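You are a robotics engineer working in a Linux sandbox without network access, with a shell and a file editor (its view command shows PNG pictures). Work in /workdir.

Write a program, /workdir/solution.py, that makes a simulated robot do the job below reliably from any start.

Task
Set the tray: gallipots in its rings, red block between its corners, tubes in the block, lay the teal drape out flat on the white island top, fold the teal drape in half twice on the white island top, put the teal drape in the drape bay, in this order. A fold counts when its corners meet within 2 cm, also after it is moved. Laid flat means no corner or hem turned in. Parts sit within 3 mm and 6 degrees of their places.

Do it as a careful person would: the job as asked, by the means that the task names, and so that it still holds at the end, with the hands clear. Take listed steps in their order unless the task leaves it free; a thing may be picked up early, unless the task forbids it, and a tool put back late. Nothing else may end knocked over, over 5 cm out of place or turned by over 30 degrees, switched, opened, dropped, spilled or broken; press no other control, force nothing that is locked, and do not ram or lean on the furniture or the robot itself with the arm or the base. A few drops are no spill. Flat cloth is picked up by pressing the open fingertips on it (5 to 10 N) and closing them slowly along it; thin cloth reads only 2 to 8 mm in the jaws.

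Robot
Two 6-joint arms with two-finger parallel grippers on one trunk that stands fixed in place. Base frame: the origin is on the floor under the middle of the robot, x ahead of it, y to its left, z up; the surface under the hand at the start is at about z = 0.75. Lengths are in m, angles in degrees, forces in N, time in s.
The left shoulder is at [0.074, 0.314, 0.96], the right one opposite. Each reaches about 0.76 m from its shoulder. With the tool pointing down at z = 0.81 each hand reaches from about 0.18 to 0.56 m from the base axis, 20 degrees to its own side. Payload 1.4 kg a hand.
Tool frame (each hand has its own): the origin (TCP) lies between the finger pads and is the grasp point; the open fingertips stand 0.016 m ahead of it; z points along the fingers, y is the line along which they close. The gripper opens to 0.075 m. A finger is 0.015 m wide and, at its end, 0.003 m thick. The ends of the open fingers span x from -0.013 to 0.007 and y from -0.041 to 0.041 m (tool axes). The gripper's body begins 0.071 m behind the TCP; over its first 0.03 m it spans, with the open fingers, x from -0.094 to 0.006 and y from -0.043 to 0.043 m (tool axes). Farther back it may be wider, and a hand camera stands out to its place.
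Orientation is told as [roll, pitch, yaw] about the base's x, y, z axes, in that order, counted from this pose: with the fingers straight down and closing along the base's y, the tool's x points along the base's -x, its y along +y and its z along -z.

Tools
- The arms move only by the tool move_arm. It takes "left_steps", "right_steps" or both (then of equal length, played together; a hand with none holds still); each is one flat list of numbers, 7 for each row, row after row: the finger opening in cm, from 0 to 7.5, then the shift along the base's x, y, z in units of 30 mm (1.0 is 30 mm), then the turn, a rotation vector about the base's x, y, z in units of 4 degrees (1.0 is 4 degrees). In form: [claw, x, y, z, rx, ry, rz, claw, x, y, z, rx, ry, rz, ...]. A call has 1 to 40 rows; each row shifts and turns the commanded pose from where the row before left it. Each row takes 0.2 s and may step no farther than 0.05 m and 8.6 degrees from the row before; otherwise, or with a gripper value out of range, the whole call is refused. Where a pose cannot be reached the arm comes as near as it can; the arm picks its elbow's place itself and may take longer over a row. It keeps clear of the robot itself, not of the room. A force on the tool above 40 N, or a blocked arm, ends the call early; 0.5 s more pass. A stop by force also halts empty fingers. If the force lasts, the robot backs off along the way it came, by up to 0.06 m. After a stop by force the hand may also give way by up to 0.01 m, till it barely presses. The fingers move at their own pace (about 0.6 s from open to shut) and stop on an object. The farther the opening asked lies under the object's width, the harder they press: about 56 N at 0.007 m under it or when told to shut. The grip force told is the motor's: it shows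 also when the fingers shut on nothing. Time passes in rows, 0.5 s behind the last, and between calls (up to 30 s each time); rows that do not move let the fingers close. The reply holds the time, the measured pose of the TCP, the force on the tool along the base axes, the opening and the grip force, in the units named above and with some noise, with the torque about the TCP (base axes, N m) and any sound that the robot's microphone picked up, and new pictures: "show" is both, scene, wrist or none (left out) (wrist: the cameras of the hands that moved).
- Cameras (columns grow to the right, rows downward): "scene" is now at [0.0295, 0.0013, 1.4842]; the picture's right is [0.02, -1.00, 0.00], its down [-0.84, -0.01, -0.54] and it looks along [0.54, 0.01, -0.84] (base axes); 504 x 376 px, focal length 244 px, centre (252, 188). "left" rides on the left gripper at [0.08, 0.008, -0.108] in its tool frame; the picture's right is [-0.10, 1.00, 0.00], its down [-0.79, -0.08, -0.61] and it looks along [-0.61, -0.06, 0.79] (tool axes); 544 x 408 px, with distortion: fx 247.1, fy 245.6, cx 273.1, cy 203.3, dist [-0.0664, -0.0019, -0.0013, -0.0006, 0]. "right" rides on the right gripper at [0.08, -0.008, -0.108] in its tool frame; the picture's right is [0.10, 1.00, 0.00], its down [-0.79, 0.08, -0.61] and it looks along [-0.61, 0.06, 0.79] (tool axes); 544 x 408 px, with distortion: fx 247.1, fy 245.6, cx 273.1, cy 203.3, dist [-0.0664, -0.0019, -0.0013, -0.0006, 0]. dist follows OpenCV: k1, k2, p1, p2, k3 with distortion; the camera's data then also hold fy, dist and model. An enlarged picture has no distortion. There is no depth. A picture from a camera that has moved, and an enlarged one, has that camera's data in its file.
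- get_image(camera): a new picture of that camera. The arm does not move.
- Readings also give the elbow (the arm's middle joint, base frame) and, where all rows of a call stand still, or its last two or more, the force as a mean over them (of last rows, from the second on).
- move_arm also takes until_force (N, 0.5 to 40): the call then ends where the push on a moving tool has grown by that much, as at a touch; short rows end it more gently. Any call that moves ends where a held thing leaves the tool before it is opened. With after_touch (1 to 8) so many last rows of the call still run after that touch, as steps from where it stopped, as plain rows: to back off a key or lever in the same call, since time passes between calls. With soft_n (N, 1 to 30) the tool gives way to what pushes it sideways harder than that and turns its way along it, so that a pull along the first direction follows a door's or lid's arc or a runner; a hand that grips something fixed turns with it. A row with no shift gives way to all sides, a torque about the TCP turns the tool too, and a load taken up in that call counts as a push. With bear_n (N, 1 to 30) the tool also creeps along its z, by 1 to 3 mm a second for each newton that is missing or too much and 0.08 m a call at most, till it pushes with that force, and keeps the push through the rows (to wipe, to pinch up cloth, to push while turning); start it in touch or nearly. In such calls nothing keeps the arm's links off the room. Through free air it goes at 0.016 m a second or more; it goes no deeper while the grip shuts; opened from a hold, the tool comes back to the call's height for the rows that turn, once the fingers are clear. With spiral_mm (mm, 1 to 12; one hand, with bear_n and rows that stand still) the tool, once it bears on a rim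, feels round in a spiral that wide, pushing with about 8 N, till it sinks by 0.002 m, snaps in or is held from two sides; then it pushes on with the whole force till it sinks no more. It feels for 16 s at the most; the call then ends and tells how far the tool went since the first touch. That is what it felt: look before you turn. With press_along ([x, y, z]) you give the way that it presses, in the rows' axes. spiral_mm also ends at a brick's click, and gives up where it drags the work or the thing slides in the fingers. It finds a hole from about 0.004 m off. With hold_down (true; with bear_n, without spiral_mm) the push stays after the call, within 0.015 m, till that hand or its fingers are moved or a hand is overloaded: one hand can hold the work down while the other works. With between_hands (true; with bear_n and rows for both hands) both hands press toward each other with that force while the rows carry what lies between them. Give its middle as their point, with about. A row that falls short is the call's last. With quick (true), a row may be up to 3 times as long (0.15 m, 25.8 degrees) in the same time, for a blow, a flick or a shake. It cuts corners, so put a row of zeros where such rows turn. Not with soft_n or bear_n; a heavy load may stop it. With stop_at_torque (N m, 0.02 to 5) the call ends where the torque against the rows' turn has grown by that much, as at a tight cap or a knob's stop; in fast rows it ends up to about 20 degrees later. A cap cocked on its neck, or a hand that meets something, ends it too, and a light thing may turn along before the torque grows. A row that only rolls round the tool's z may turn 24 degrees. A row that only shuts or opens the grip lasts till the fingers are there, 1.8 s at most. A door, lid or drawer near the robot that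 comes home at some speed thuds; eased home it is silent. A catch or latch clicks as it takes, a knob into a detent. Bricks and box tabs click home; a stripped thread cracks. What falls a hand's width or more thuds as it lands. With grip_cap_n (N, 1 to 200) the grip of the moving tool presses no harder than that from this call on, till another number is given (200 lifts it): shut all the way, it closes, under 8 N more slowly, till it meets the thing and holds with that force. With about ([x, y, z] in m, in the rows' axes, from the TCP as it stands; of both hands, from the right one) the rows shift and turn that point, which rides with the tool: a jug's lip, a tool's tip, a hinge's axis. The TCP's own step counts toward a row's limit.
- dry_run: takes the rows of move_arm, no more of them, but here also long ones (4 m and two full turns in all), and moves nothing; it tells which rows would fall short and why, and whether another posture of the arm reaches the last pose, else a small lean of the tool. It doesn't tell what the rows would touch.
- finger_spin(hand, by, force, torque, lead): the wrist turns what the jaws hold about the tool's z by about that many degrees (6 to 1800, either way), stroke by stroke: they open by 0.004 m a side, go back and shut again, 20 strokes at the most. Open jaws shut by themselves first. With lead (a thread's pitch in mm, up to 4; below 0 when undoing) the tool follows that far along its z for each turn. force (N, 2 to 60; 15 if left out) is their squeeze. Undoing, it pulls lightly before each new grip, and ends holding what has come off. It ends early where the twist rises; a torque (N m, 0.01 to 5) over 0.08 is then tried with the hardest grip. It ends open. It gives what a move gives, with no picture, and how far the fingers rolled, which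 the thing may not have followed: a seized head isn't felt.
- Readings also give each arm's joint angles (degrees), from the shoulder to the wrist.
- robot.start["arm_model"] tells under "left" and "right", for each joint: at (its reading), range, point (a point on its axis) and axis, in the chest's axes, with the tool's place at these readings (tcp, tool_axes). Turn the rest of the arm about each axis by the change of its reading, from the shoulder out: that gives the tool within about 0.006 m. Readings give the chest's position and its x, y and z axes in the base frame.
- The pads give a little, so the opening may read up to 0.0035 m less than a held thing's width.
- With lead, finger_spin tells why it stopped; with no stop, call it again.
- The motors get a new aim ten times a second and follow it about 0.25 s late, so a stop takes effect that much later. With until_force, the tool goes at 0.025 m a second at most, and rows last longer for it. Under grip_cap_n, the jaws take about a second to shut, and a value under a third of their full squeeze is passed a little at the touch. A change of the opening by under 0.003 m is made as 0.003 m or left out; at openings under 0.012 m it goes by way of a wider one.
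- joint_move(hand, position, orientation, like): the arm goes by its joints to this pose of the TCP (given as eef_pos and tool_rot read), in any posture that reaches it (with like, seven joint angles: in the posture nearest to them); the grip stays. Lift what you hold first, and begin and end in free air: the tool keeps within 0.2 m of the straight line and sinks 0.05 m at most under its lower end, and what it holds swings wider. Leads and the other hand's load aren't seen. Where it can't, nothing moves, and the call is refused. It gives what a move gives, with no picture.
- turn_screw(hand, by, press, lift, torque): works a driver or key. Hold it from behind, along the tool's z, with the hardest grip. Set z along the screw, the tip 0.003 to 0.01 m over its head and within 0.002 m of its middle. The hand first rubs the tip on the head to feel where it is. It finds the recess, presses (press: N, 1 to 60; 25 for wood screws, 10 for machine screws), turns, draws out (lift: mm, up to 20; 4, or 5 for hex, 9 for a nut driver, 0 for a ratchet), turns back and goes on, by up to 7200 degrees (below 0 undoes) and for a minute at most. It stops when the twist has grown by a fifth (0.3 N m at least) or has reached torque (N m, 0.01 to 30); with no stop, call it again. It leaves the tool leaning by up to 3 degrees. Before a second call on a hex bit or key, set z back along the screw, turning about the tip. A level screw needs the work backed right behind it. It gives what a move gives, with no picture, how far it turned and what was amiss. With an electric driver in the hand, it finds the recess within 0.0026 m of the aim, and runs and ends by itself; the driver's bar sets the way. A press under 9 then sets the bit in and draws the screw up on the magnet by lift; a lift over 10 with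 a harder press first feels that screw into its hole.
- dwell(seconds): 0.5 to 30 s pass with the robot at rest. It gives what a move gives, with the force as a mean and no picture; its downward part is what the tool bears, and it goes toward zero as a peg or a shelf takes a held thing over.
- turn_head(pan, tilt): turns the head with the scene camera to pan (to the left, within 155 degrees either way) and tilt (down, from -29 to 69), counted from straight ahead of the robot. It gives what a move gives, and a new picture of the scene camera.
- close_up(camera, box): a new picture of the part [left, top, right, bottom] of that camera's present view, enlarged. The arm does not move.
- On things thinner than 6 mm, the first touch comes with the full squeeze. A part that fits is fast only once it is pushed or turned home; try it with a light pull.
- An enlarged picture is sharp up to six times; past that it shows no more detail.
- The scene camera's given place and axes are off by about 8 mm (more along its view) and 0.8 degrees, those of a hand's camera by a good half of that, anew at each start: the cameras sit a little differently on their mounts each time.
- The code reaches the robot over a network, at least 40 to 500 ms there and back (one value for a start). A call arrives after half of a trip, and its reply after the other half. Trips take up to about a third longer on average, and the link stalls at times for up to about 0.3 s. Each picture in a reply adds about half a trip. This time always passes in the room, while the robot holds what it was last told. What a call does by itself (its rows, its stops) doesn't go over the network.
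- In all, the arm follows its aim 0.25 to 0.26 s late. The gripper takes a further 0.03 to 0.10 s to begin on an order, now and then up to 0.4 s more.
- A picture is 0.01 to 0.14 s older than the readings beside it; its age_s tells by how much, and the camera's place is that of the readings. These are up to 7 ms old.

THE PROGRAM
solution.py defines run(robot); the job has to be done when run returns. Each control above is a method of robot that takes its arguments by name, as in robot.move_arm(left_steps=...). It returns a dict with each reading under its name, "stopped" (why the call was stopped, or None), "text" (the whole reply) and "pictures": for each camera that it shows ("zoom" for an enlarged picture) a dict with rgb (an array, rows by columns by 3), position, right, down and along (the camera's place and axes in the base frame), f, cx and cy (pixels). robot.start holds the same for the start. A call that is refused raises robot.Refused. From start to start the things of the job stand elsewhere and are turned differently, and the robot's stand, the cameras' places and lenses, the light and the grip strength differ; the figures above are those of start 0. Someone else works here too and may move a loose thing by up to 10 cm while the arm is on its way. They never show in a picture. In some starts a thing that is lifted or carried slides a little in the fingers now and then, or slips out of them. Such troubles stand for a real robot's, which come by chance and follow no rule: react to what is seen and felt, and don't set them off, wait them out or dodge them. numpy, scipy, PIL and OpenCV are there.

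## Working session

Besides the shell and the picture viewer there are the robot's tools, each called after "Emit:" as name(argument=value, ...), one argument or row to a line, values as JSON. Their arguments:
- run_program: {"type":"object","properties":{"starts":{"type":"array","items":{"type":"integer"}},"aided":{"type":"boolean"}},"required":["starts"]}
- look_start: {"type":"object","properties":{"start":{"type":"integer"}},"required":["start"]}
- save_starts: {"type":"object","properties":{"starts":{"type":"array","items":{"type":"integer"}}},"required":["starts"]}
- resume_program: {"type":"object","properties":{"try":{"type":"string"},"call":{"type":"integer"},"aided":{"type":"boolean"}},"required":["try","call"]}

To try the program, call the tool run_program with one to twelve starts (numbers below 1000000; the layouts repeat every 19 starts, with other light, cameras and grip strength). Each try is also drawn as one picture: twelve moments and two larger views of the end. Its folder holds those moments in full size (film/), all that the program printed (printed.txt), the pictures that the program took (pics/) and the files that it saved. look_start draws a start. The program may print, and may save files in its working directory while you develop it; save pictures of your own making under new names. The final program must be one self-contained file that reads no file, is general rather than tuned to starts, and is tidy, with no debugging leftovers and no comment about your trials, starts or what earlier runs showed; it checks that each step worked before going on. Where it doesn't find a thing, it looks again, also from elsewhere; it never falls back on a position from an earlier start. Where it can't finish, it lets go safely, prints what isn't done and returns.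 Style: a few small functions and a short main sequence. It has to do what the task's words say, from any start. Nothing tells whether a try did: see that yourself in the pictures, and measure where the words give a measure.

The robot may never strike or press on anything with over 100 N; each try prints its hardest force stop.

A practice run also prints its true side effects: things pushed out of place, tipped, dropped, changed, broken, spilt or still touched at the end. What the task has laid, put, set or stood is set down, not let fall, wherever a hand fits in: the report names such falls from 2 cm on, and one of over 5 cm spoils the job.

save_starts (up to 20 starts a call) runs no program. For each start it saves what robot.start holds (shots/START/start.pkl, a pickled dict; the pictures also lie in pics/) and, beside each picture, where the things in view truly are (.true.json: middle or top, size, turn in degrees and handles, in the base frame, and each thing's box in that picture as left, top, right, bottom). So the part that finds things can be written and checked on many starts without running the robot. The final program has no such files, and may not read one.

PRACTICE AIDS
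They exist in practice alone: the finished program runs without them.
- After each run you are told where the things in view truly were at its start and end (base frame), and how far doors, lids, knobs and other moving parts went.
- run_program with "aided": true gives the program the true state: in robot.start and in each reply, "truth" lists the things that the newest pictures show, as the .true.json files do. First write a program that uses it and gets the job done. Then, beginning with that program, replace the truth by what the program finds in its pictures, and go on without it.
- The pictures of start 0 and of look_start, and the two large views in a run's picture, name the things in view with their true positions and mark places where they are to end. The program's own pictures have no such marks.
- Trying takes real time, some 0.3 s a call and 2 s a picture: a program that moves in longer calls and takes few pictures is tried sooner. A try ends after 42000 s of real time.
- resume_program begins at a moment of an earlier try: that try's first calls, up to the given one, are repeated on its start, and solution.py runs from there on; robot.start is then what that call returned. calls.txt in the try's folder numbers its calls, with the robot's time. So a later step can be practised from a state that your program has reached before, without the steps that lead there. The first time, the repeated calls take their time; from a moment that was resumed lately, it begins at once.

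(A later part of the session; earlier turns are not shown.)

```bash
cd /workdir && cat dev/p6_main.py && cat f.sh b.sh r.sh && cat dev/e43.py dev/e41.py && cat tmp/ed.py
```

```text
# ---------------------------------------------------------------- the job

def clear_hands(rig):
    """Sets down whatever the hands hold, and takes them clear."""
    holding = [arm for arm in rig.arms if arm.opening == 0 and arm.width > EMPTY]
    steps = [lambda: rig.move({arm: [shifted(arm.pose, UP * min(0, TOP + 0.03 - arm.point[2]))] for arm in holding}, speed=0.06),
             lambda: rig.grip(holding, OPEN)] * bool(holding)
    for step in steps + [lambda: withdraw(rig, rig.right), lambda: withdraw(rig, rig.left)]:
        try:
            step()
        except (Failed, rig.robot.Refused):
            for arm in rig.arms:
                arm.aim = arm.angles


JOB = [("set the tray", set_tray), ("lay the drape out flat", lay_flat), ("fold the drape in half", fold_once),
       ("turn it for the second fold", turn_strip), ("fold it in half again", fold_again), ("put the drape in its bay", stow)]


def attempt(rig, tray, step):
    """Takes a step, and begins it anew with clear hands if something gets away."""
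    for _ in range(2):
        try:
            return step(rig, tray)
        except Slipped:
            log('NOTE key RETRY', sys.exc_info()[1])
            clear_hands(rig)
    return step(rig, tray)


def run(robot):
    rig, to_do = Rig(robot), list(JOB)
    try:
        tray = get_bearings(rig)
        while to_do:
            attempt(rig, tray, to_do[0][1])
            log(stage(rig, tray, to_do[0][1].__name__))
            del to_do[0]
    except (Failed, robot.Refused) as trouble:
        log(failed())
        clear_hands(rig)
        print(f"Stopped because {trouble}. Not done: {', '.join(name for name, _ in to_do)}.")
#!/bin/bash
# final build: parts without the development hooks
cd /workdir; python3 - <<'PY'
import re,glob
s=''.join(open(f).read() for f in sorted(glob.glob('dev/p[0-9]_*.py')))
s=re.sub(r'^ *log\(.*\n','',s,flags=re.M)
s=re.sub(r"\bV\('\w+', ((?:[^()]|\([^()]*\))*)\)",r'\1',s)
s=re.sub(r'\n{4,}','\n\n\n',s)
open('solution.py','w').write(s)
PY
python3 -m py_compile solution.py && python3 tmp/undef.py solution.py x; wc solution.py
#!/bin/bash
# development build: parts + debug hooks + experiment
cd /workdir; cat dev/p[0-9]_*.py dev/dbg.py "$@" > solution.py; python3 -m py_compile solution.py && python3 tmp/undef.py solution.py && date
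#!/bin/bash
# resume build: r.sh 065_2:fold1,065_0:46 files...
cd /workdir; python3 - "$1" <<'PY'
import sys,base64,pickle,re,glob,numpy as np
L=[]
for item in sys.argv[1].split(','):
    r,d=item.split(':'); r=r.replace('_','_start')
    if d.isdigit():
        v=pickle.load(open(f'runs/{r}/view_{int(d):03d}.pkl','rb')); casts={}
        for f in sorted(glob.glob(f'runs/{r}/view_*.pkl')):
            w=pickle.load(open(f,'rb')); casts[w['side'] or 'scene']=w['cast']
            if len(casts)==3: break
        o=v['state'][0]['obstacles']; x=o[72,:3]-o[0,:3]; x/=np.linalg.norm(x); T=np.eye(4); T[:3,:3]=np.c_[x,np.cross([0,0,1],x),[0,0,1]]; T[:3,3]=o[0,:3]-T[:3,:3]@[-0.057,0.13,0.010]
        st=dict(arms=v['state'],head=v['head'],casts=casts,n=int(d),tray=T)
    else: st=pickle.load(open(f'runs/{r}/{d}.pkl','rb'))
    st['name']=d; st['run']=r
    m=re.search(rf"^{st['n']} ([0-9.]+)",open(f'runs/{r}/calls.txt').read(),re.M); st['time']=float(m.group(1)) if m else 0
    L.append(base64.b64encode(pickle.dumps(st))); print(r,d,'call',st['n'],st['time'])
open('tmp/state.py','w').write(f'STATE={L!r}\n')
PY
shift; ./b.sh tmp/state.py "$@"
JOB[0]=('x',set_tubes); P['play']=0.04
@guarded
def run(robot):
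    if layout(robot)%2: P.update(bite=0.0365,leads1=[(0.003, 0.005), (0.001, -0.001)])
    log('NOTE key V',len(P)); main(robot)
P['play']=0.04
@guarded
def run(robot):
    if layout(robot)%2: P.update(stow_reach=0.014)
    log('NOTE key V',len(P)); main(robot)
import re
def load(n):
    global s,path
    import glob; path=glob.glob(f'/workdir/dev/{n}*.py')[0]; s=open(path).read()
def save(): open(path,'w').write(s)
def rep(a,b):
    global s
    assert s.count(a)==1,(s.count(a),a)
    s=s.replace(a,b); save()
def cut(name,new=''):
    global s
    m=re.search(rf'^def {name}\(.*?(?=^[^\s]|\Z)',s[:],re.S|re.M); s=s[:m.start()]+(new.strip('\n')+'\n\n\n' if new else '')+s[m.end():]; save()
```

```bash
cd /workdir && cat dev/p4_drape_sight.py && cat dev/dbg.py dev/d0.py
```

```text
# ---------------------------------------------------------------- seeing the drape

CLOTH = TOP + 0.002                # height of the drape's hems
DRAPE = np.array([0.412, 0.353])    # its length and width


def teal_mask(view):
    """The drape's pixels, with those that its sheen makes pale."""
    red, green, blue = colours(view)
    hue, strength = (blue < 1.12 * green) & (blue > red), (green - red - 4) / (green + red + 1)
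    _, labels = cv2.connectedComponents((hue & (strength > 0.075)).astype(np.uint8))
    sure = np.bincount(labels[hue & (strength > 0.22)], minlength=labels.max() + 1)
    return (sure > np.maximum(20, 0.02 * np.bincount(labels.ravel())))[labels] & (labels > 0)


def teal_outline(view, z=CLOTH):
    """Points along the drape's outline, where it shows against something light."""
    mask = teal_mask(view)
    if mask.sum() < 100:
        return np.zeros((0, 3))
    pixels = outline(view, mask, view.rgb[..., 0])
    lightest = cv2.dilate(colours(view)[0], np.ones((17, 17)))[tuple(np.round(pixels).astype(int).T[::-1])]
    return view.on_level(pixels[lightest > 1.3 * np.median(view.rgb[..., 0][mask]) + 15], z)


def flat_points(points):
    return np.asarray(points, np.float32)[:, :2].copy()


def picture_drape(rig):
    """An enlarged picture of the drape from the head, and the drape's outline in it."""
    for view in head_views(rig):
        patches = [view.on_level(pixels_of(blob), CLOTH) for blob in blobs(teal_mask(view), 300)]
        patch = next((patch for patch in patches if np.linalg.norm(patch.mean(0)[:2]) < 0.85), None)
        if patch is not None and view.shows(view.project(patch)).all():
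            hull = cv2.convexHull(flat_points(patch))
            close = rig.zoom(np.vstack([patch + [0.03, 0.03, 0], patch - [0.03, 0.03, 0]]))
            points = teal_outline(close)
            points = points[[cv2.pointPolygonTest(hull, point, True) > -0.015 for point in flat_points(points)]]
            if len(points) > 100:
                return close, points
    raise Failed("the drape was not found")


def survey_drape(rig):
    return picture_drape(rig)[1]


def near_hem(points):
    """The left and right ends of the widest side that faces the robot and is about straight."""
    hull = cv2.approxPolyDP(cv2.convexHull(flat_points(points)), 0.005, True)[:, 0]
    hull = np.c_[hull, np.full(len(hull), CLOTH)]
    sides = [(a, b) for a in hull for b in hull
             if a[1] > b[1] and ((a - hull) @ np.cross(unit(a - b), UP)).max() < 0.022]
    return max(sides, key=lambda side: side[0][1] - side[1][1])


def four_corners(points):
    """The corners of an outline: near left, near right, far right and far left."""
    yaw = wrapped(cv2.minAreaRect(flat_points(points))[2], 90)
    return np.array([points[(points @ toward(yaw + angle)).argmax()] for angle in (135, 225, 315, 45)])


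def side_lengths(corners):
    return np.linalg.norm(corners - np.roll(corners, -1, axis=0), axis=1)


def sight_corner(points, guess, along, inward, doubt):
    """The corner of an outline, near the guess, from which its sides run these two ways; or None."""
    near = points[np.linalg.norm((points - guess)[:, :2], axis=1) < doubt + 0.015]
    if not len(near):
        return None
    tip = corner = near[(near @ (along + inward)).argmin()]
    for way, across in ((along, inward), (inward, along)):
        run, aside = (points - tip) @ way, (points - tip) @ across
        aside = aside[(np.abs(run - 0.02) < 0.011) & (np.abs(aside + 0.4 * run) < run)]
        if len(aside) < 3:
            return None
        corner = corner + across * np.median(aside)
    return corner if apart(corner, guess) < doubt else None


def sight_hem(points, guess, inward):
    """The point of an outline that lies straight in or out from the guess; or None."""
    depth, aside = (points - guess) @ inward, (points - guess) @ np.cross(UP, inward)
    depth = depth[(np.abs(aside) < 0.025) & (np.abs(depth) < 0.03)]
    return guess + inward * np.median(depth) if len(depth) >= 6 else None


def has_size(points, sides, play):
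    """Whether an outline is a rectangle with these sides, ahead and across, so that nothing is turned in or out."""
    corners = four_corners(points)
    polygon = flat_points(corners)
    astray = np.percentile([abs(cv2.pointPolygonTest(polygon, point, True)) for point in flat_points(points)], 99)
    log('NOTE size', ((side_lengths(corners) - np.tile(sides[::-1], 2)) * 1000).round(), round(astray * 1000))
    return max(*np.abs(side_lengths(corners) - np.tile(sides[::-1], 2)), astray) < play


def blunt_corners(points):
    """Tells for each corner whether its tip is turned in."""
    corners = four_corners(points)
    return [np.ptp(points[(points - corner) @ way < 0.006] @ np.cross(UP, way)) > 0.0185
            for corner, way in zip(corners, unit(corners.mean(0) - corners))]


def turned_hem(view, corners):
    """Points where the upper half of the folded drape has an edge well short of the far side."""
    back = unit([1, 1, -1, -1] @ corners)
    grid = np.linspace(corners[3], corners[2], 300)[12:-12] + np.arange(0.025, 0.095, 0.001)[:, None, None] * back
    shade = cv2.blur(np.log(view.sample(colours(view)[1], grid) + 10), (7, 1))
    edges = np.abs(shade[3:] - shade[:-3]) > 0.1
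    return grid[3:][edges & (edges.any(0).sum() > 20)]

# ---- development only
import builtins, pickle, time, sys
np.set_printoptions(precision=4,suppress=True,linewidth=200)
_LOG=open("log.txt","w")
def log(*a):
    if a[0] is not None: builtins.print(*a,file=_LOG,flush=True)
QUALITY=[]
def quality(spare): QUALITY[:] = np.round(spare).astype(int).tolist()
TRUTH={}
_call=Rig.call
_N=[0]
_T=[time.process_time()]
def call(self,tool,**kw):
    cpu=time.process_time()-_T[0]
    r=_call(self,tool,**kw); _N[0]+=1; _T[0]=time.process_time()
    if r.get('truth'):
        names={t['name'] for t in r['truth']}
        for n in names: TRUTH[n]=[t for t in r['truth'] if t['name']==n]
    s=f"#{_N[0]} {tool} t={r.get('time')}"+(f" cpu={cpu:.1f}" if cpu>1 else '')
    for a in self.arms:
        if a.side+'_steps' in kw:
            e=''
            if hasattr(a,'goal'): e='err '+str(((a.forward(a.angles)[0]-a.forward(a.goal)[0])[:3,3]*1000).round(1))+str(np.degrees(a.angles-a.goal).round(1))
            s+=f" | {a.side[0]} n={len(kw[a.side+'_steps'])//7} at {a.point} {e} F{a.force} w={a.width} g={r[a.side+'_grasp_force']}"
    s+=' '+str({k:v for k,v in kw.items() if not k.endswith('_steps')} or '')
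    extra=[l for l in r['text'].split('\n') if not l.startswith(('time','left_','right_','chest','head','left joints','right joints')) and 'times; it has' not in l]
    log(s,*extra)
    return r
Rig.call=call
_view=Rig.view
VIEWS=[]
def view(self,picture,arm=None):
    v=_view(self,picture,arm); v.n=_N[0]
    pickle.dump(dict(n=_N[0],picture={k:x for k,x in picture.items()},pose=v.pose,side=arm and arm.side,tool=arm.pose if arm else None,width=arm.width if arm else None,arms=[a.pose for a in self.arms],state=[{k:x for k,x in a.__dict__.items()} for a in self.arms],head=self.head_errors,cast=self.casts[arm.side if arm else 'scene'],truth=dict(TRUTH)),open(f'view_{_N[0]:03d}.pkl','wb'))
    return v
Rig.view=view
def dump(rig,name,**extra):
    pickle.dump(dict(arms=[{k:v for k,v in a.__dict__.items()} for a in rig.arms],head=rig.head_errors,casts=rig.casts,eyes=[(rig.eyes[a][0].pose,rig.eyes[a][0].lens,rig.eyes[a][0].dist,rig.eyes[a][0].size,rig.eyes[a][1]) for a in rig.arms],n=_N[0],**extra),open(name+'.pkl','wb'))
    log('DUMP',name,'at call',_N[0])
def drape_truth(rig):
    t=TRUTH.get('teal drape')
    if t: log('DRAPE',{k:v for k,v in t[0].items() if k not in('name','corners')}); return np.array(t[0]['own_corners'])

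def restore(robot):
    import base64
    sts=[pickle.loads(base64.b64decode(x)) for x in STATE]
    st=min(sts,key=lambda st:sum(np.abs(np.radians(robot.start[d['side']+'_joint angles'])[JOINTS]-d['angles']).sum() for d in st['arms'])+abs(st['time']-robot.start['time'])*(0.01 if st['time'] else 0))
    rig=Rig.__new__(Rig); rig.robot=robot; rig.arms=[]
    for d in st['arms']:
        a=Arm.__new__(Arm); a.obstacles=np.zeros((0,4)); a.__dict__.update(d); rig.arms.append(a)
    rig.left,rig.right=rig.arms; rig.head_errors=st['head']; _N[0]=st['n']
    rig.casts=st.get('casts') or {c:np.ones(3) for c in('scene','left','right')}
    rig.eyes={}
    for a,e in zip(rig.arms,st.get('eyes',[None,None])):
        if e is None: rig.eyes[a]=(rig.look(a),a.pose); continue
        v=View.__new__(View); v.pose,v.lens,v.dist,v.size=e[:4]; rig.eyes[a]=(v,e[4])
    rig.look()
    return rig,st
def corners(rig=None):
    if not TRUTH: return np.zeros((4,3))
    if rig: rig.look()
    t=TRUTH['teal drape'][0]; c=np.array(t['own_corners'])
    log('DRAPE',(c[:,:3]*1000).round().astype(int).tolist(),{k:v for k,v in t.items() if k not in('name','corners','own_corners','box','centre','size')})
    return c
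def snap(rig,pts=None):
    c=corners(rig) if pts is None else pts
    m=np.array(TRUTH['teal drape'][0]['centre']); pts=np.vstack([c,m])
    return rig.zoom(np.vstack([pts+[0.06,0.06,0],pts-[0.06,0.06,0]]))

_clear=Rig.clearance
def clearance(self,aims):
    c=_clear(self,aims)
    if c<0.03: log('NOTE key clearance',round(c,3))
    for a,L in aims.items():
        ob=min(ball_gap(a.hull(q+a.offsets),a.obstacles[a.obstacles[:,2]>TOP+0.015]) for q in L)
        if ob<0.004: log('NOTE key obstacle',a.side[0],round(ob,3),_N[0]+1)
    return c
Rig.clearance=clearance
def again(rig,hold,free):
    v=rig.look(hold.arm); log('PEEKF',v.n)
    c=sight_corner(teal_outline(v), free[hold], hold.along, -hold.inward, 0.03)
    return None if c is None else mm((c-free[hold])[:2])
FREE=[None]; P={}
def V(name,default): return P.get(name,default)
NAMES={GALLIPOT:'steel gallipot',BLOCK:'red tube block',TUBE:'flushing tube'}
def check(part,tray,pose):
    if not TRUTH: return
    O=level(np.array(TRUTH['transfer tray'][0]['centre'])+[-0.1277,-0.0012,0],FLOOR); c=placed(np.linalg.inv(tray)@pose,UP*part.size[2]/2)
    if part is TUBE: O=np.array(TRUTH['red tube block'][0]['centre'])-UP*0.014-CORNERS
    t=min(TRUTH[NAMES[part]],key=lambda t:np.linalg.norm(t['centre']-O-c))
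    log('NOTE    true-est',((t['centre']-O-c)*1000).round(1),'tilt',t['tilt'])
def failed():
    import traceback; e=sys.exc_info()[1]; log('NOTE FAILED',repr(e),[(fr.name,fr.lineno) for fr in traceback.extract_tb(e.__traceback__)])
def guarded(f):
    def run(robot):
        try: f(robot)
        except Exception: failed()
    return run
def mm(v): return (np.asarray(v)*1000).round().astype(int).tolist()
FOUR=((0,3),(1,3),(2,3)); TWO=((0,3),(1,2))
def pairs(rig,name,ps=TWO):
    if not TRUTH: return
    c=corners(rig); log('NOTE',name,[mm(c[a]-c[b]) for a,b in ps],'max',int(1000*max(np.linalg.norm(c[a]-c[b]) for a,b in (ps if len(ps)==2 else [(i,j) for i in range(4) for j in range(i)]))))
def note_free(hold,corner,free):
    if not TRUTH: return
    c=np.array(TRUTH['teal drape'][0]['own_corners']); true=c[np.linalg.norm(c-free[hold],axis=1).argmin()]
    log('NOTE free',hold.arm.side,None if corner is None else (mm((corner-free[hold])[:2]),mm((corner-true)[:2])))
def note_release(rig,ends):
    if TRUTH: corners(rig)
    f=FREE[0]; FREE[0]=None
    log('NOTE release',[(mm(h.tip-(f[h] if f else 0)),'took',mm([h.taken,h.reach]),'z',h.arm.pose[:3,2].round(2).tolist(),'y',h.arm.pose[:3,1].round(2).tolist()) for h in ends])
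def peek(rig,arm):
    if TRUTH: log('PEEKW',rig.zoom(placed(arm.pose,[[0,0.06,0.05],[0,-0.06,0.05],[0,0,-0.03]]),arm).n)
def hang(rig):
    if TRUTH:
        c=corners(rig); m=c[:2].mean(0); log('NOTE key hang',mm(c[:2,2]-TOP),'C',mm(c[2]-level(c[1],TOP)),'D',mm(c[3]-level(c[0],TOP))); log('PEEKH',_N[0])
def stage(rig,tray,name):
    name='turned' if name=='turn_strip' else name
    ps=dict(lay_flat=((0,1),(3,2)),fold_once=TWO,turned=TWO,fold_again=FOUR,fold_strip=FOUR,stow=FOUR).get(name)
    if ps:
        if name=='stow': survey_drape(rig)
        if name!='lay_flat': log('PEEK',_N[0])
        pairs(None,name,ps)
    dump(rig,name,tray=tray)
def set_tubes(rig,tray):
    for arm in rig.arms: arm.obstacles = np.vstack([rim_balls(tray), *(part.balls(tray @ frame(place)) for part, place in PLACES)]) + [0, 0, 0, 0.003]
def resumed(robot):
    rig,st=restore(robot); return rig,st['tray'],st['name']
def chain(rig,tray,*steps):
    for f in steps: f(rig,tray); stage(rig,tray,f.__name__)
LAYOUTS={0: [0.434, -0.245], 1: [0.413, -0.225], 2: [0.353, -0.274], 3: [0.429, -0.178], 4: [0.443, -0.259], 5: [0.461, -0.187], 6: [0.432, -0.176], 7: [0.428, -0.198], 8: [0.418, -0.247], 9: [0.462, -0.344], 10: [0.485, -0.261], 11: [0.469, -0.171], 12: [0.436, -0.18], 13: [0.36, -0.146], 14: [0.379, -0.332], 15: [0.414, -0.339], 16: [0.407, -0.274], 17: [0.376, -0.252], 18: [0.411, -0.253]}
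def layout(robot):
    c=np.array([t for t in robot.start['truth'] if t['name']=='teal drape'][0]['centre'][:2])
    return min(LAYOUTS,key=lambda k:np.linalg.norm(c-LAYOUTS[k]))
main=run; run=guarded(main)
```

```bash
cd /workdir && cat tmp/st.py tmp/kk.sh tmp/k3.py tmp/f4.py tmp/v2.py tmp/vm.py
```

```text
import sys,glob,re
for d in sorted(glob.glob(f'/workdir/runs/{sys.argv[1]}*'),key=lambda s:int(s.split('start')[1])):
    T=open(d+'/log.txt').read(); o=[]
    for name,v,m in re.findall(r'NOTE (?:key )?(fold_once|turned|fold_again|fold_strip|p|s|h|c|b) (\[\[.*\]\]) max (\d+)',T):
        v=eval(v); o.append(f"{name[-4:]} "+' '.join(f'{a[0]},{a[1]}' for a in v)+f' ={m}')
    print(d.split('start')[1],'|'.join(o),re.findall(r'key bay (.*)',T))
#!/bin/bash
/workdir/tmp/k.sh "$@" | sed -E 's/trace [rl] \([0-9 ]*\) \[[-0-9 ]*\];//g; s/obstacle [lr] [-0-9. ]*;//g; s/hang [^;]*;//g; s/;[tg] \[[^;]*//g; s/trace in ([^;]*) \([0-9 ]*\)/\1/g; s/traced //g; s/ lean [0-9]*//g; s/gather l/G/g; s/0\.00//g; s/_start/_/'
import glob,re,ast,sys,numpy as np
R=[]
for d in sorted(sum((glob.glob(f'/workdir/runs/{a}*') for a in sys.argv[1:]),[])):
    try: L=open(d+'/log.txt').read().split('\n')
    except: continue
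    try:
        i=min(k for k,l in enumerate(L) if l.startswith('DUMP lay_flat')); dr=lambda k:np.array(ast.literal_eval(L[k][6:L[k].index(']]')+2]))
        r=min(k for k in range(i,len(L)) if L[k].startswith('NOTE release')); p=min(k for k in range(r,len(L)) if L[k].startswith('DRAPE'))
        s=[L[max(k for k in range(r) if L[k].startswith('NOTE scoop '+w))].split() for w in ('left','right')]
    except ValueError: continue
    post=dr(p); pre=dr(r-1); rel=ast.literal_eval(L[r][13:]); T='\n'.join(L)
    t=re.findall(r'NOTE turned (\[\[.*\]\])',T); e=re.findall(r'NOTE fold_again (\[\[.*\]\])',T); ag=[l[15:] for l in L[i:r] if 'key again' in l] or ['','']
    t=np.array(eval(t[0])) if t else np.zeros((2,3),int); e=np.array(eval(e[0])) if e else np.zeros((3,3),int); e=[e[0],e[1]-e[2]]
    print(d.split('/')[-1].replace('start',''),'LIP' if 'key lip' in T else '   ',*[f"| {rel[k][2]} tip{rel[k][0]} {ag[k]} pre{(pre[k]-pre[3-k]).tolist()} post{(post[k]-post[3-k]).tolist()} t{t[k].tolist()} e{e[k][:2].tolist()}".replace(', ',',') for k in (0,1)])
exec(open('/workdir/tmp/dev.py').read())
import re,ast
R=[]
for r in sys.argv[1:]:
  for d in sorted(glob.glob(f'/workdir/runs/{r}*'),key=lambda s:int(s.split('start')[1])):
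    L=open(d+'/log.txt').read().split('\n'); run=d.split('/')[-1]
    e=[i for i,l in enumerate(L) if l.startswith('NOTE fold_again') or l.startswith('NOTE fold_strip')]
    if not e: continue
    last=lambda n,s:max(k for k in range(n) if L[k].startswith(s))
    i=last(e[0],'NOTE release')
    dr=lambda k:np.array(ast.literal_eval(L[k][6:L[k].index(']]')+2]))
    pre=dr(last(i,'DRAPE')); post=dr(last(e[0],'DRAPE'))
    rel=ast.literal_eval(L[i][13:]); y=np.array(rel[1][6]); w=y[:2]/np.linalg.norm(y[:2])*np.sign(y[0]); M=np.array([[w[0],w[1],0],[-w[1],w[0],0],[0,0,1]])
    f=lambda v:(M@v).round().astype(int)
    tr=last(i,'NOTE key traced r'); k=last(tr,'NOTE trace in'); k0=last(k,'NOTE trace r')
    n0=[int(l.split()[0][1:]) for l in L[k0:k] if 'get_image' in l and 'right' in l][0]; v=lv(run,n0); c0=np.array(v.d['truth']['teal drape'][0]['own_corners'])
    seen=sight_corner(teal_outline(v),c0[2],M[1],M[0],0.06)
    if seen is None: print(run,'none'); continue
    n1=int(L[min(j for j in range(tr,i) if L[j].startswith('PEEKW'))].split()[1]); tip=placed(lv(run,n1).d['tool'],[0,0,0.016]); t1=dr(min(j for j in range(tr,i) if L[j].startswith('DRAPE')))
    print(run.replace('start',''),L[k][-8:-5],'B0',f(1000*(c0[1]-c0[2])),'seen-C',f(1000*(seen-c0[2]))[:2],'tip-seen',f(1000*(tip-seen)),'dB',f(t1[1]-1000*c0[2]),'dC',f(t1[2]-1000*c0[2]),'| preC-D',f(pre[2]-pre[3]),'A',f(pre[0]-pre[3])[1],'post',f(post[2]-post[3])[:2])
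# v2.py cols scale marker k runs...   k-th head zoom after (k>0) or before (k<0) the first marker line
exec(open('/workdir/tmp/dev.py').read())
import re
cols,sc,mark,k=int(sys.argv[1]),float(sys.argv[2]),sys.argv[3],int(sys.argv[4]); ims=[]
for r in sys.argv[5:]:
  for d in sorted(glob.glob(f'/workdir/runs/{r}*')):
    L=open(d+'/log.txt').read().split('\n'); m=[i for i,l in enumerate(L) if re.search(mark,l)]
    if not m: continue
    z=[int(l.split()[0][1:]) for l in (L[m[0]:] if k>0 else L[:m[0]]) if 'close_up' in l and 'scene' in l]
    if len(z)<abs(k): continue
    n=z[k-1 if k>0 else k]; run=d.split('/')[-1]
    im=cv2.resize(bgr(lv(run,n)),None,fx=sc,fy=sc,interpolation=cv2.INTER_AREA); cv2.putText(im,f'{run.replace("start","")}#{n}',(3,12),0,0.42,(0,0,255)); ims.append(im)
tile(ims,cols)
# vm.py cols scale run:n run:n ... (n may be 'z' for all scene zooms after call 24, 'last')
exec(open('/workdir/tmp/dev.py').read())
cols,sc=int(sys.argv[1]),float(sys.argv[2]); ims=[]
for a in sys.argv[3:]:
    run,ns=a.split(':'); run=glob.glob(f'/workdir/runs/{run.replace("_","_start")}')[0].split('/')[-1]
    for n in ns.split(','):
        V=views(run)
        if n=='z': L=[k for k in V if k>24 and lv(run,k).d['side'] is None and lv(run,k).lens[0,0]>300]
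        elif n=='w': L=[k for k in V if k>24 and lv(run,k).d['side']]
        elif n[0]=='-': L=[V[int(n)]]
        else: L=[int(n)]
        for k in L:
            im=cv2.resize(bgr(lv(run,k)),None,fx=sc,fy=sc,interpolation=cv2.INTER_AREA); cv2.putText(im,f'{a.split(":")[0]}#{k}',(3,12),0,0.42,(0,0,255)); ims.append(im)
tile(ims,cols)
```

```bash
cd /workdir && python3 tmp/st.py 104; python3 tmp/st.py 101; python3 tmp/st.py 100; python3 tmp/vm.py 3 0.9 104_73:z
```

```text
25 once 6,-2 8,5 =18 []
43 once -2,-1 11,11 =21|gain 0,-11 5,-3 2,-3 =11|p 0,-10 5,-3 -3,-2 =10|s -3,-10 4,-4 -3,-2 =10|h -2,-10 5,-4 -3,0 =10|c 2,-7 6,5 -4,4 =12|b 2,-7 6,5 -4,4 =13 ['[-93, -108] [122, 122]']
60 once -11,2 0,12 =21 []
63 once -14,-7 5,11 =38|gain 4,-6 26,-9 23,3 =27|p 4,-6 26,-9 24,2 =27|s 3,-7 24,-15 24,-3 =28|h 3,-6 24,-14 24,-3 =27|c 4,-3 27,-3 21,2 =30|b 5,-4 28,-5 22,1 =30 ['[-104, -124] [134, 117]']
65 once 3,-4 11,7 =20|gain -2,-14 8,-16 0,-9 =17|p -2,-14 8,-16 0,-9 =17|s -3,-15 6,-17 -1,-10 =18|h -3,-14 6,-17 -1,-10 =18|c -3,-12 5,-14 -6,-8 =15|b -3,-12 5,-14 -5,-9 =15 ['[-98, -118] [127, 118]']
69 once 16,-9 8,-3 =21|gain -6,-20 7,-5 -7,0 =21|p -6,-20 6,-6 -8,-3 =20|s -7,-19 6,-7 -8,-3 =20|h -7,-20 6,-7 -8,-3 =21|c -7,-16 6,-2 -12,2 =19|b -7,-16 6,-2 -13,2 =19 ['[-80, -106] [117, 123]']
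70 once 10,-4 4,4 =17 []
71 once 3,-5 3,4 =17|gain -3,-9 4,-11 -1,-8 =11|p -3,-9 1,-10 -5,-6 =10|s -2,-8 1,-9 -5,-6 =9|h -2,-8 1,-9 -5,-6 =9|c -3,-7 0,-9 -8,-7 =11|b -3,-6 0,-8 -8,-6 =11 ['[-96, -109] [117, 115]']
72 once -1,-8 3,5 =23|gain -3,-15 5,-10 -2,-2 =15|p -2,-14 5,-9 -2,-2 =14|s -3,-14 4,-9 -4,-2 =14|h -3,-15 4,-10 -4,-3 =15|c -3,-11 3,-7 -7,-1 =13|b -2,-11 4,-7 -7,-1 =13 ['[-93, -105] [115, 116]']
73 once 11,-2 10,7 =19 []
74 once 7,-6 3,7 =22|gain -2,-18 6,-13 -7,-9 =18|p -1,-17 5,-12 -8,-9 =17|s -4,-17 3,-12 -10,-7 =17|h -6,-16 2,-8 -12,0 =18|c -4,-11 4,0 -12,8 =21|b -4,-11 4,0 -12,8 =21 ['[-98, -125] [124, 122]']
75  []
57 once -10,-12 7,13 =23|rned -11,7 9,-5 =21|gain -7,-5 4,-9 -12,-9 =17|p -7,-5 3,-9 -13,-10 =17|s -8,-4 2,-9 -14,-9 =17|h -8,-4 2,-10 -15,-8 =17|c -6,-3 4,-6 -17,-5 =21|b -5,-3 4,-6 -17,-6 =21 ['[-102, -101] [113, 128]']
58 once -13,-9 0,9 =32|rned -8,6 7,1 =26|gain -4,-10 -5,-8 -19,-11 =22|p -4,-10 -5,-9 -20,-11 =23|s -5,-9 -6,-8 -21,-8 =23|h -5,-9 -5,-7 -23,-4 =23|c -2,-5 0,-1 -22,1 =22|b -2,-5 0,0 -22,1 =22 ['[-111, -119] [118, 121]']
59 once -5,-3 8,5 =25|rned -1,2 3,-8 =23|gain 1,-8 2,-10 -6,-10 =12|p 2,-8 2,-10 -7,-10 =13|s 1,-7 2,-9 -8,-9 =13|h 2,-7 2,-9 -8,-9 =13|c 1,-5 2,-6 -10,-7 =13|b 1,-6 2,-7 -10,-8 =13 ['[-98, -114] [129, 113]']
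60  []
61 once -25,-19 8,9 =54|rned 2,-2 8,-7 =18|gain 3,-12 -5,-15 -12,-16 =21|p 4,-11 -5,-15 -13,-14 =21|s 2,-12 -8,-13 -15,-12 =21|h 1,-11 -9,-12 -18,-10 =22|c 0,-7 -4,-5 -21,-2 =22|b 0,-8 -4,-5 -21,-2 =22 ['[-103, -114] [123, 124]']
62 once -27,-7 -2,15 =40|rned -4,-1 15,4 =25|gain -1,-6 6,6 5,-1 =13|p -1,-7 3,6 -1,-1 =13|s -1,-7 4,6 0,-1 =13|h -1,-6 5,7 0,0 =14|c -1,-2 4,14 -1,6 =16|b 0,-3 4,14 -3,5 =17 ['[-95, -106] [124, 122]']
63 once -1,-12 5,8 =19|rned -9,0 7,-3 =16 []
64 once -7,-2 1,8 =19|rned -1,6 7,0 =19|gain 0,-2 -2,2 -6,-2 =8|p 0,-2 -2,2 -7,-2 =8|s -1,-3 -2,2 -8,0 =9|h -1,-3 -1,2 -9,1 =10|c 0,2 -3,10 -12,7 =14|b 0,2 -3,10 -13,7 =15 ['[-108, -120] [113, 123]']
65  []
66 once -16,4 -1,7 =24|rned 5,11 4,3 =17|gain 4,3 6,4 4,2 =7|p 3,4 5,6 -1,3 =8|s 3,3 4,5 -1,3 =6|h 3,2 6,7 -2,5 =9|c 0,6 5,17 -3,11 =17|b -1,5 4,16 -4,10 =16 ['[-98, -97] [96, 137]']
67 once 0,-3 -1,7 =14|rned -1,-2 5,2 =15|gain -2,-3 -1,0 -2,0 =5|p -2,-3 0,0 -5,1 =7|s -2,-3 0,0 -4,1 =6|h -1,-3 0,-1 -5,0 =7|c -2,-1 -1,1 -9,0 =10|b -2,0 -1,2 -8,1 =9 ['[-105, -106] [116, 121]']
68 once 13,-12 0,3 =22|rned -10,-15 2,1 =22|gain -10,-16 11,-1 -1,-4 =26|p -9,-17 11,-2 -3,-6 =25|s -11,-15 11,-3 -4,-5 =25|h -12,-15 11,-3 -4,-4 =26|c -11,-15 11,-2 -5,-5 =25|b -11,-15 11,-2 -5,-5 =25 ['[-93, -124] [140, 116]']
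37 once 5,4 18,9 =20|rned 5,-8 8,-18 =20|gain 7,-11 9,9 4,21 =32|p 6,-11 8,9 0,16 =27|s 6,-11 10,9 3,17 =28|h 6,-12 10,8 2,15 =27|c 4,-10 11,9 1,16 =26|b 5,-9 11,10 1,17 =26|b 5,-9 11,10 -12,4 =23|b 5,-9 11,10 -15,4 =26 ['[-89, -107] [109, 130]', '[-93, -107] [114, 122]', '[-94, -107] [113, 121]']
38 once -1,0 3,11 =22|rned 2,-1 10,-2 =21|gain 1,-7 9,-13 7,-6 =16|p 1,-7 9,-14 6,-7 =17|s 1,-6 9,-14 7,-7 =17|h 2,-6 9,-13 5,-7 =16|c 4,-1 11,-8 3,-3 =14|b 4,-1 11,-8 2,-2 =14 ['[-101, -118] [120, 120]']
41 once -3,-2 3,10 =18|rned 0,2 9,-2 =19|gain 5,-5 2,-5 1,0 =7|p 5,-5 1,-5 -3,-2 =9|s 4,-5 1,-5 -2,0 =8|h 4,-5 1,-1 -3,3 =11|c 2,-1 -2,6 -8,9 =14|b 3,0 -1,7 -8,10 =15|b 2,0 -1,7 -9,9 =14|b 2,0 -2,7 -12,7 =15 ['[-103, -108] [115, 123]', '[-102, -108] [116, 123]', '[-102, -108] [117, 123]']
43  []
46 once 2,-9 10,8 =19|rned -5,-6 6,-9 =18|gain -3,-15 6,-3 3,7 =22|p -2,-14 5,-2 -1,8 =22|s -3,-15 5,-2 -1,7 =22|h -4,-15 5,-2 -3,8 =23|c -2,-13 5,1 -5,9 =22|b -2,-12 5,2 -6,10 =22|b -3,-12 5,2 -10,9 =22|b -2,-12 1,2 -17,8 =25 ['[-90, -110] [115, 122]', '[-90, -110] [119, 121]', '[-89, -110] [118, 120]']
47 once -1,1 4,9 =13|rned 3,-1 6,-4 =13|gain 2,-5 9,-11 11,0 =14|p 2,-6 9,-12 10,-1 =15|s 2,-6 9,-12 10,-2 =15|h 2,-6 9,-12 9,-3 =15|c 3,-3 10,-11 7,-2 =14|b 3,-2 10,-10 6,-1 =14|b 3,-3 9,-10 3,1 =13|b 3,-3 9,-10 1,4 =16 ['[-99, -117] [123, 120]', '[-100, -117] [127, 121]', '[-103, -117] [128, 121]']
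50  []
51 once 4,-3 4,3 =19|rned -1,-8 1,-3 =17|gain -5,-13 10,-12 4,-10 =15|p -5,-13 10,-12 3,-11 =15|s -6,-12 9,-13 2,-11 =15|h -6,-11 8,-13 2,-11 =15|c -4,-9 10,-9 2,-9 =16|b -4,-10 9,-10 1,-10 =15|b -3,-10 10,-10 -5,-7 =15|b -4,-10 10,-10 -6,-2 =17 ['[-103, -124] [128, 119]', '[-108, -124] [132, 119]', '[-110, -124] [128, 119]']
52 once -2,-3 2,5 =17|rned -2,-1 4,-2 =14|gain 0,-5 10,6 9,4 =14|p 0,-5 10,6 9,4 =14|s 0,-5 13,6 13,5 =17|h 0,-5 19,10 18,9 =24|c -1,-1 28,13 24,12 =32|b -1,-1 27,13 24,12 =31|b -1,-1 27,13 13,-2 =31 ['[-85, -91] [106, 130]', '[-85, -93] [107, 119]']
53  []
54 once -44,-33 9,12 =66|rned 1,-11 10,-7 =20|gain -4,-15 3,-16 2,-7 =16|p -4,-15 1,-14 -3,-5 =15|s -4,-15 2,-14 -3,-5 =15|h -4,-15 1,-15 -4,-6 =15|c -1,-11 3,-9 -5,-2 =11|b -1,-12 3,-10 -5,-2 =12|b -1,-12 3,-10 -6,-2 =13|b -1,-12 3,-10 -7,-1 =14 ['[-112, -121] [123, 126]', '[-113, -121] [123, 127]', '[-112, -121] [123, 127]']
55 once -18,-16 9,8 =33|rned -16,14 8,-8 =32|gain -2,-8 0,-16 -2,-8 =16|p -1,-8 1,-16 -5,-10 =16|s -2,-8 0,-17 -5,-11 =17|h -1,-8 2,-16 -5,-10 =16|c -2,-8 2,-15 -8,-11 =15|b -2,-8 2,-15 -8,-11 =15|b -1,-8 -3,-14 -19,-7 =21|b -13,-6 -18,-11 -35,-3 =35 ['[-90, -117] [133, 116]', '[-90, -116] [132, 117]', '[-95, -113] [115, 118]']
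```

View /workdir/tmp/m.png

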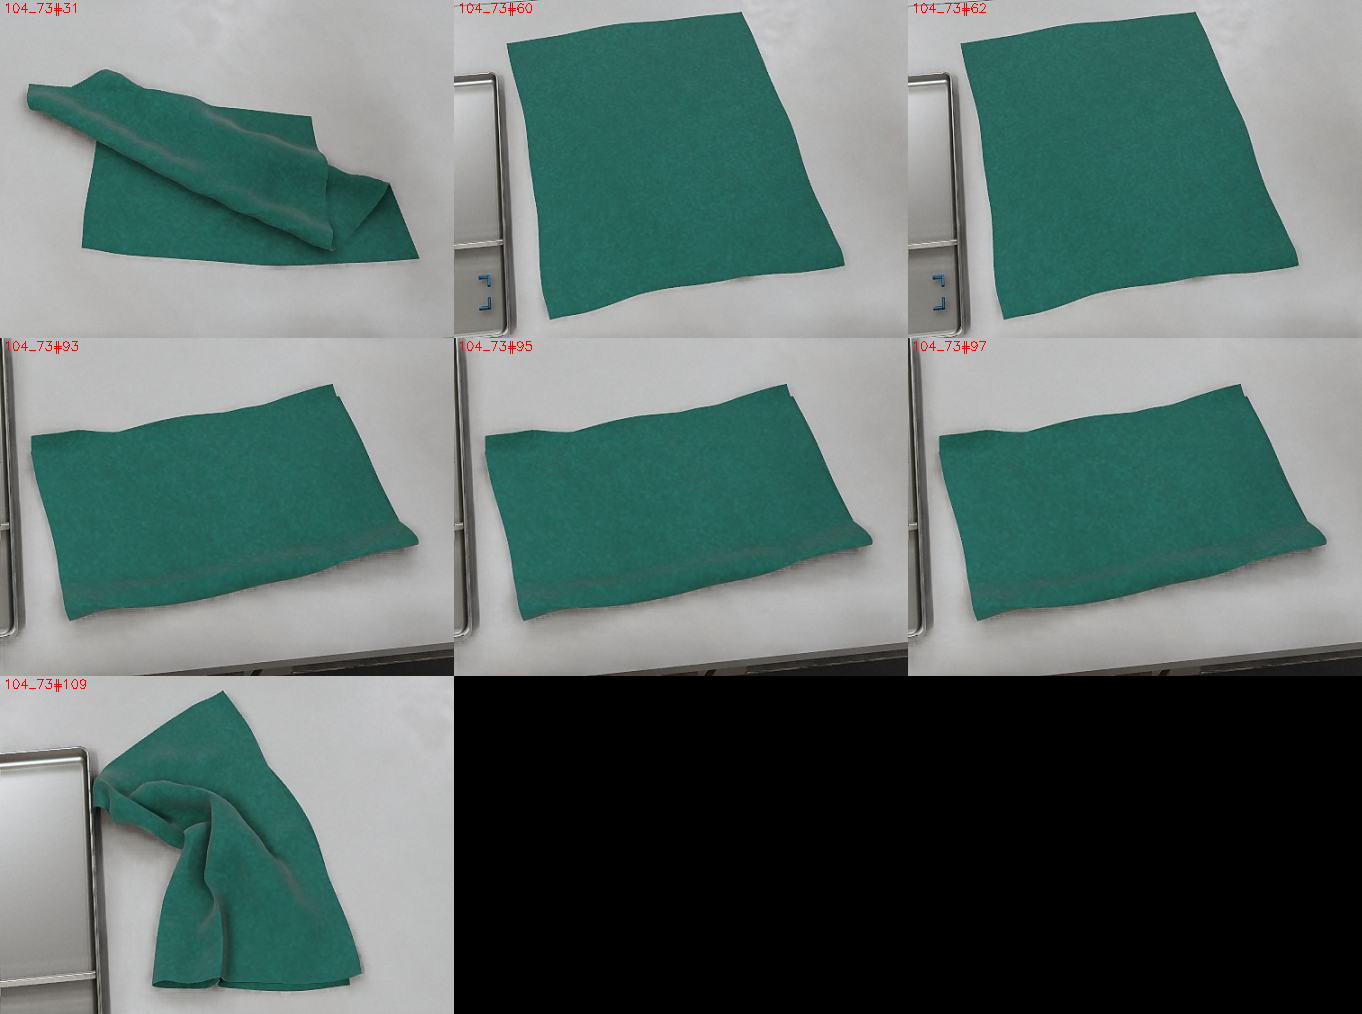

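```bash
cd /workdir && sed -n '/DUMP fold_once/,$p' runs/104_start73/log.txt | cut -c1-420 | head -40; ls runs/104_start73/film; cat tmp/dev.py
```

```text
DUMP fold_once at call 95
#96 turn_head t=166.4 {'pan': -6, 'tilt': 58}
#97 close_up t=None {'camera': 'scene', 'box': [224, 165, 347, 256]}
#98 move_arm t=172.6 | l n=27 at [ 0.3012 -0.137   0.8064] err [-3.1  1.1  0.7][ 0.1  0.  -0.4  1.3 -0.6 -0.2] F[0.7 0.  0.6] w=0.0049 g=0.1 
#99 move_arm t=173.6 | l n=2 at [ 0.3042 -0.1368  0.7772] err [-0.   1.3 -0.6][ 0.1  0.2 -0.4  0.8  0.4 -0. ] F[-1.5  0.9  1.9] w=0.0049 g=0.0 
#100 move_arm t=175.6 | l n=7 at [ 0.3067 -0.1385  0.7683] err [ 2.5 -0.5  2.3][-0.2 -0.4  0.3 -0.5  0.2  0. ] F[-3.9  5.5  8.5] w=0.0042 g=0.1 
#101 move_arm t=180.8 | r n=23 at [ 0.4618 -0.288   0.8069] err [ 2.7  2.1 -0.5][ 0.3  0.   0.2 -1.   0.1  0.2] F[ 0.3 -0.5 -0.3] w=0.0046 g=0.0 
#102 move_arm t=181.8 | r n=2 at [ 0.4578 -0.2894  0.7785] err [-1.2  0.3 -1.2][-0.  -0.2  0.6 -0.5 -0.3 -0.1] F[2.9 0.2 1. ] w=0.0046 g=0.1 
#103 move_arm t=184.3 | r n=7 at [ 0.4629 -0.288   0.7691] err [3.8 2.  1.6][ 0.3  0.1 -0.5 -0.3  0.3  0.6] F[1.9 0.4 8.6] w=0.0038 g=0.0 
#104 move_arm t=189.4 | l n=21 at [ 0.5292 -0.0478  0.7629] err [-4.7 -4.9 -2.9][ 0.5 -0.1  0.9 -0.9 -0.6  0.4] F[-9.6  4.3  5.2] w=0.0038 g=0.0 | r n=21 at [ 0.3706 -0.1752  0.7683] err [ 4.4 -5.6  0.6][-0.4  0.2 -0.6  0.5  1.6  0. ] F[-2.5 -2.6  5.5] w=0.0038 g=0.0 
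#105 move_arm t=191.0 | l n=5 at [ 0.5299 -0.0494  0.8071] err [ 0.9 -1.4 -0.9][-0.   0.3 -0.3 -0.3 -0.3  0.3] F[-3.7  2.2 -0.9] w=0.0042 g=0.0 | r n=5 at [ 0.3719 -0.1739  0.814 ] err [1.1 2.  0.7][ 0.4  0.4 -0.8  0.6  0.3 -0. ] F[ 0.3  0.5 -2.3] w=0.0042 g=0.1 
#106 move_arm t=194.4 | r n=13 at [ 0.17   -0.5308  0.9393] err [ 0.1 -0.8 -0.5][ 0.1 -0.4  0.5 -0.8  0.3  0.1] F[ 0.5 -0.2 -1.4] w=0.0042 g=0.0 
#107 move_arm t=199.8 | l n=24 at [0.1717 0.5301 0.9448] err [1.5 0.  4.6][ 0.5 -0.9 -0.2  0.1  0.3  0.2] F[1.5 2.7 0.5] w=0.0042 g=0.0 
#108 turn_head t=200.9 {'pan': -6, 'tilt': 58}
#109 close_up t=None {'camera': 'scene', 'box': [204, 145, 311, 225]}
NOTE size [ -19.    8.  -22. -113.] 62
NOTE FAILED Failed('the first fold came apart as the drape was turned') [('run', 1856), ('attempt', 1844), ('turn_strip', 1752), ('check_size', 1688)]
#110 move_arm t=201.8 | r n=1 at [ 0.1703 -0.5312  0.9392] err [ 0.4 -0.3  0. ][ 0.1  0.  -0.  -0.1  0.1  0. ] F[ 2.1 -3.   0.5] w=0.0042 g=0.1 
#111 move_arm t=202.8 | r n=1 at [ 0.1704 -0.5305  0.9396] err [ 0.4 -0.5 -0.3][ 0.  -0.   0.1 -0.2 -0.   0. ] F[0.1 2.6 0.2] w=0.0042 g=0.0 
#112 move_arm t=203.6 | l n=1 at [0.1714 0.5286 0.9458] err [-0.4 -1.5  1. ][ 0.1 -0.2  0.   0.3  0.1  0.1] F[-0.1  1.1 -0.9] w=0.0042 g=0.1 
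#113 move_arm t=204.4 | l n=1 at [0.1696 0.5294 0.9376] err [-0.4 -0.6 -2.2][ 0.1  0.9 -0.2  0.4  0.1 -0.1] F[ 0.1 -2.5 -0.6] w=0.0042 g=0.2 
00_0s.png
01_18s.png
02_43s.png
03_57s.png
04_77s.png
05_95s.png
06_109s.png
07_117s.png
08_143s.png
09_165s.png
10_189s.png
11_204s.png
import sys,glob,pickle,numpy as np,cv2
np.set_printoptions(precision=4,suppress=True,linewidth=200)
src=''.join(open(f).read() for f in sorted(glob.glob('/workdir/dev/p[0-9]_*.py')))
exec(compile(src,'sol','exec'),globals())
def lv(run,n,true=True):
    d=pickle.load(open(f'/workdir/runs/{run}/view_{n:03d}.pkl','rb'))
    v=View(d['picture'],lambda c:d['pose'],d.get('cast',np.ones(3))); v.d=d
    return v
def bgr(v): return np.clip(v.rgb[...,::-1],0,255).astype(np.uint8).copy()
def tile(ims,cols,out='/workdir/tmp/m.png'):
    h=max(i.shape[0] for i in ims); w=max(i.shape[1] for i in ims); rows=-(-len(ims)//cols)
    M=np.zeros((rows*h,cols*w,3),np.uint8)
    for k,im in enumerate(ims):
        if im.ndim==2: im=np.dstack([im]*3)
        r,c=divmod(k,cols); M[r*h:r*h+im.shape[0],c*w:c*w+im.shape[1]]=im
    cv2.imwrite(out,M)
def dots(im,px,col=(0,0,255),sc=1,r=0):
    for p in np.reshape(px,(-1,2)):
        q=(p+0.5)*sc-0.5
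        if r: cv2.circle(im,(int(round(q[0])),int(round(q[1]))),r,col,1)
        elif 0<=round(q[1])<im.shape[0] and 0<=round(q[0])<im.shape[1]: im[int(round(q[1])),int(round(q[0]))]=col
    return im

def mkarm(d):
    d=dict(obstacles=np.zeros((0,4)))|d
    a=Arm.__new__(Arm); a.__dict__.update(d); return a
def arm_of(v): return mkarm(v.d['state'][0 if v.d['side']=='left' else 1])
def views(run): return sorted(int(f.split('_')[-1][:-4]) for f in glob.glob(f'/workdir/runs/{run}/view_*.pkl'))
```

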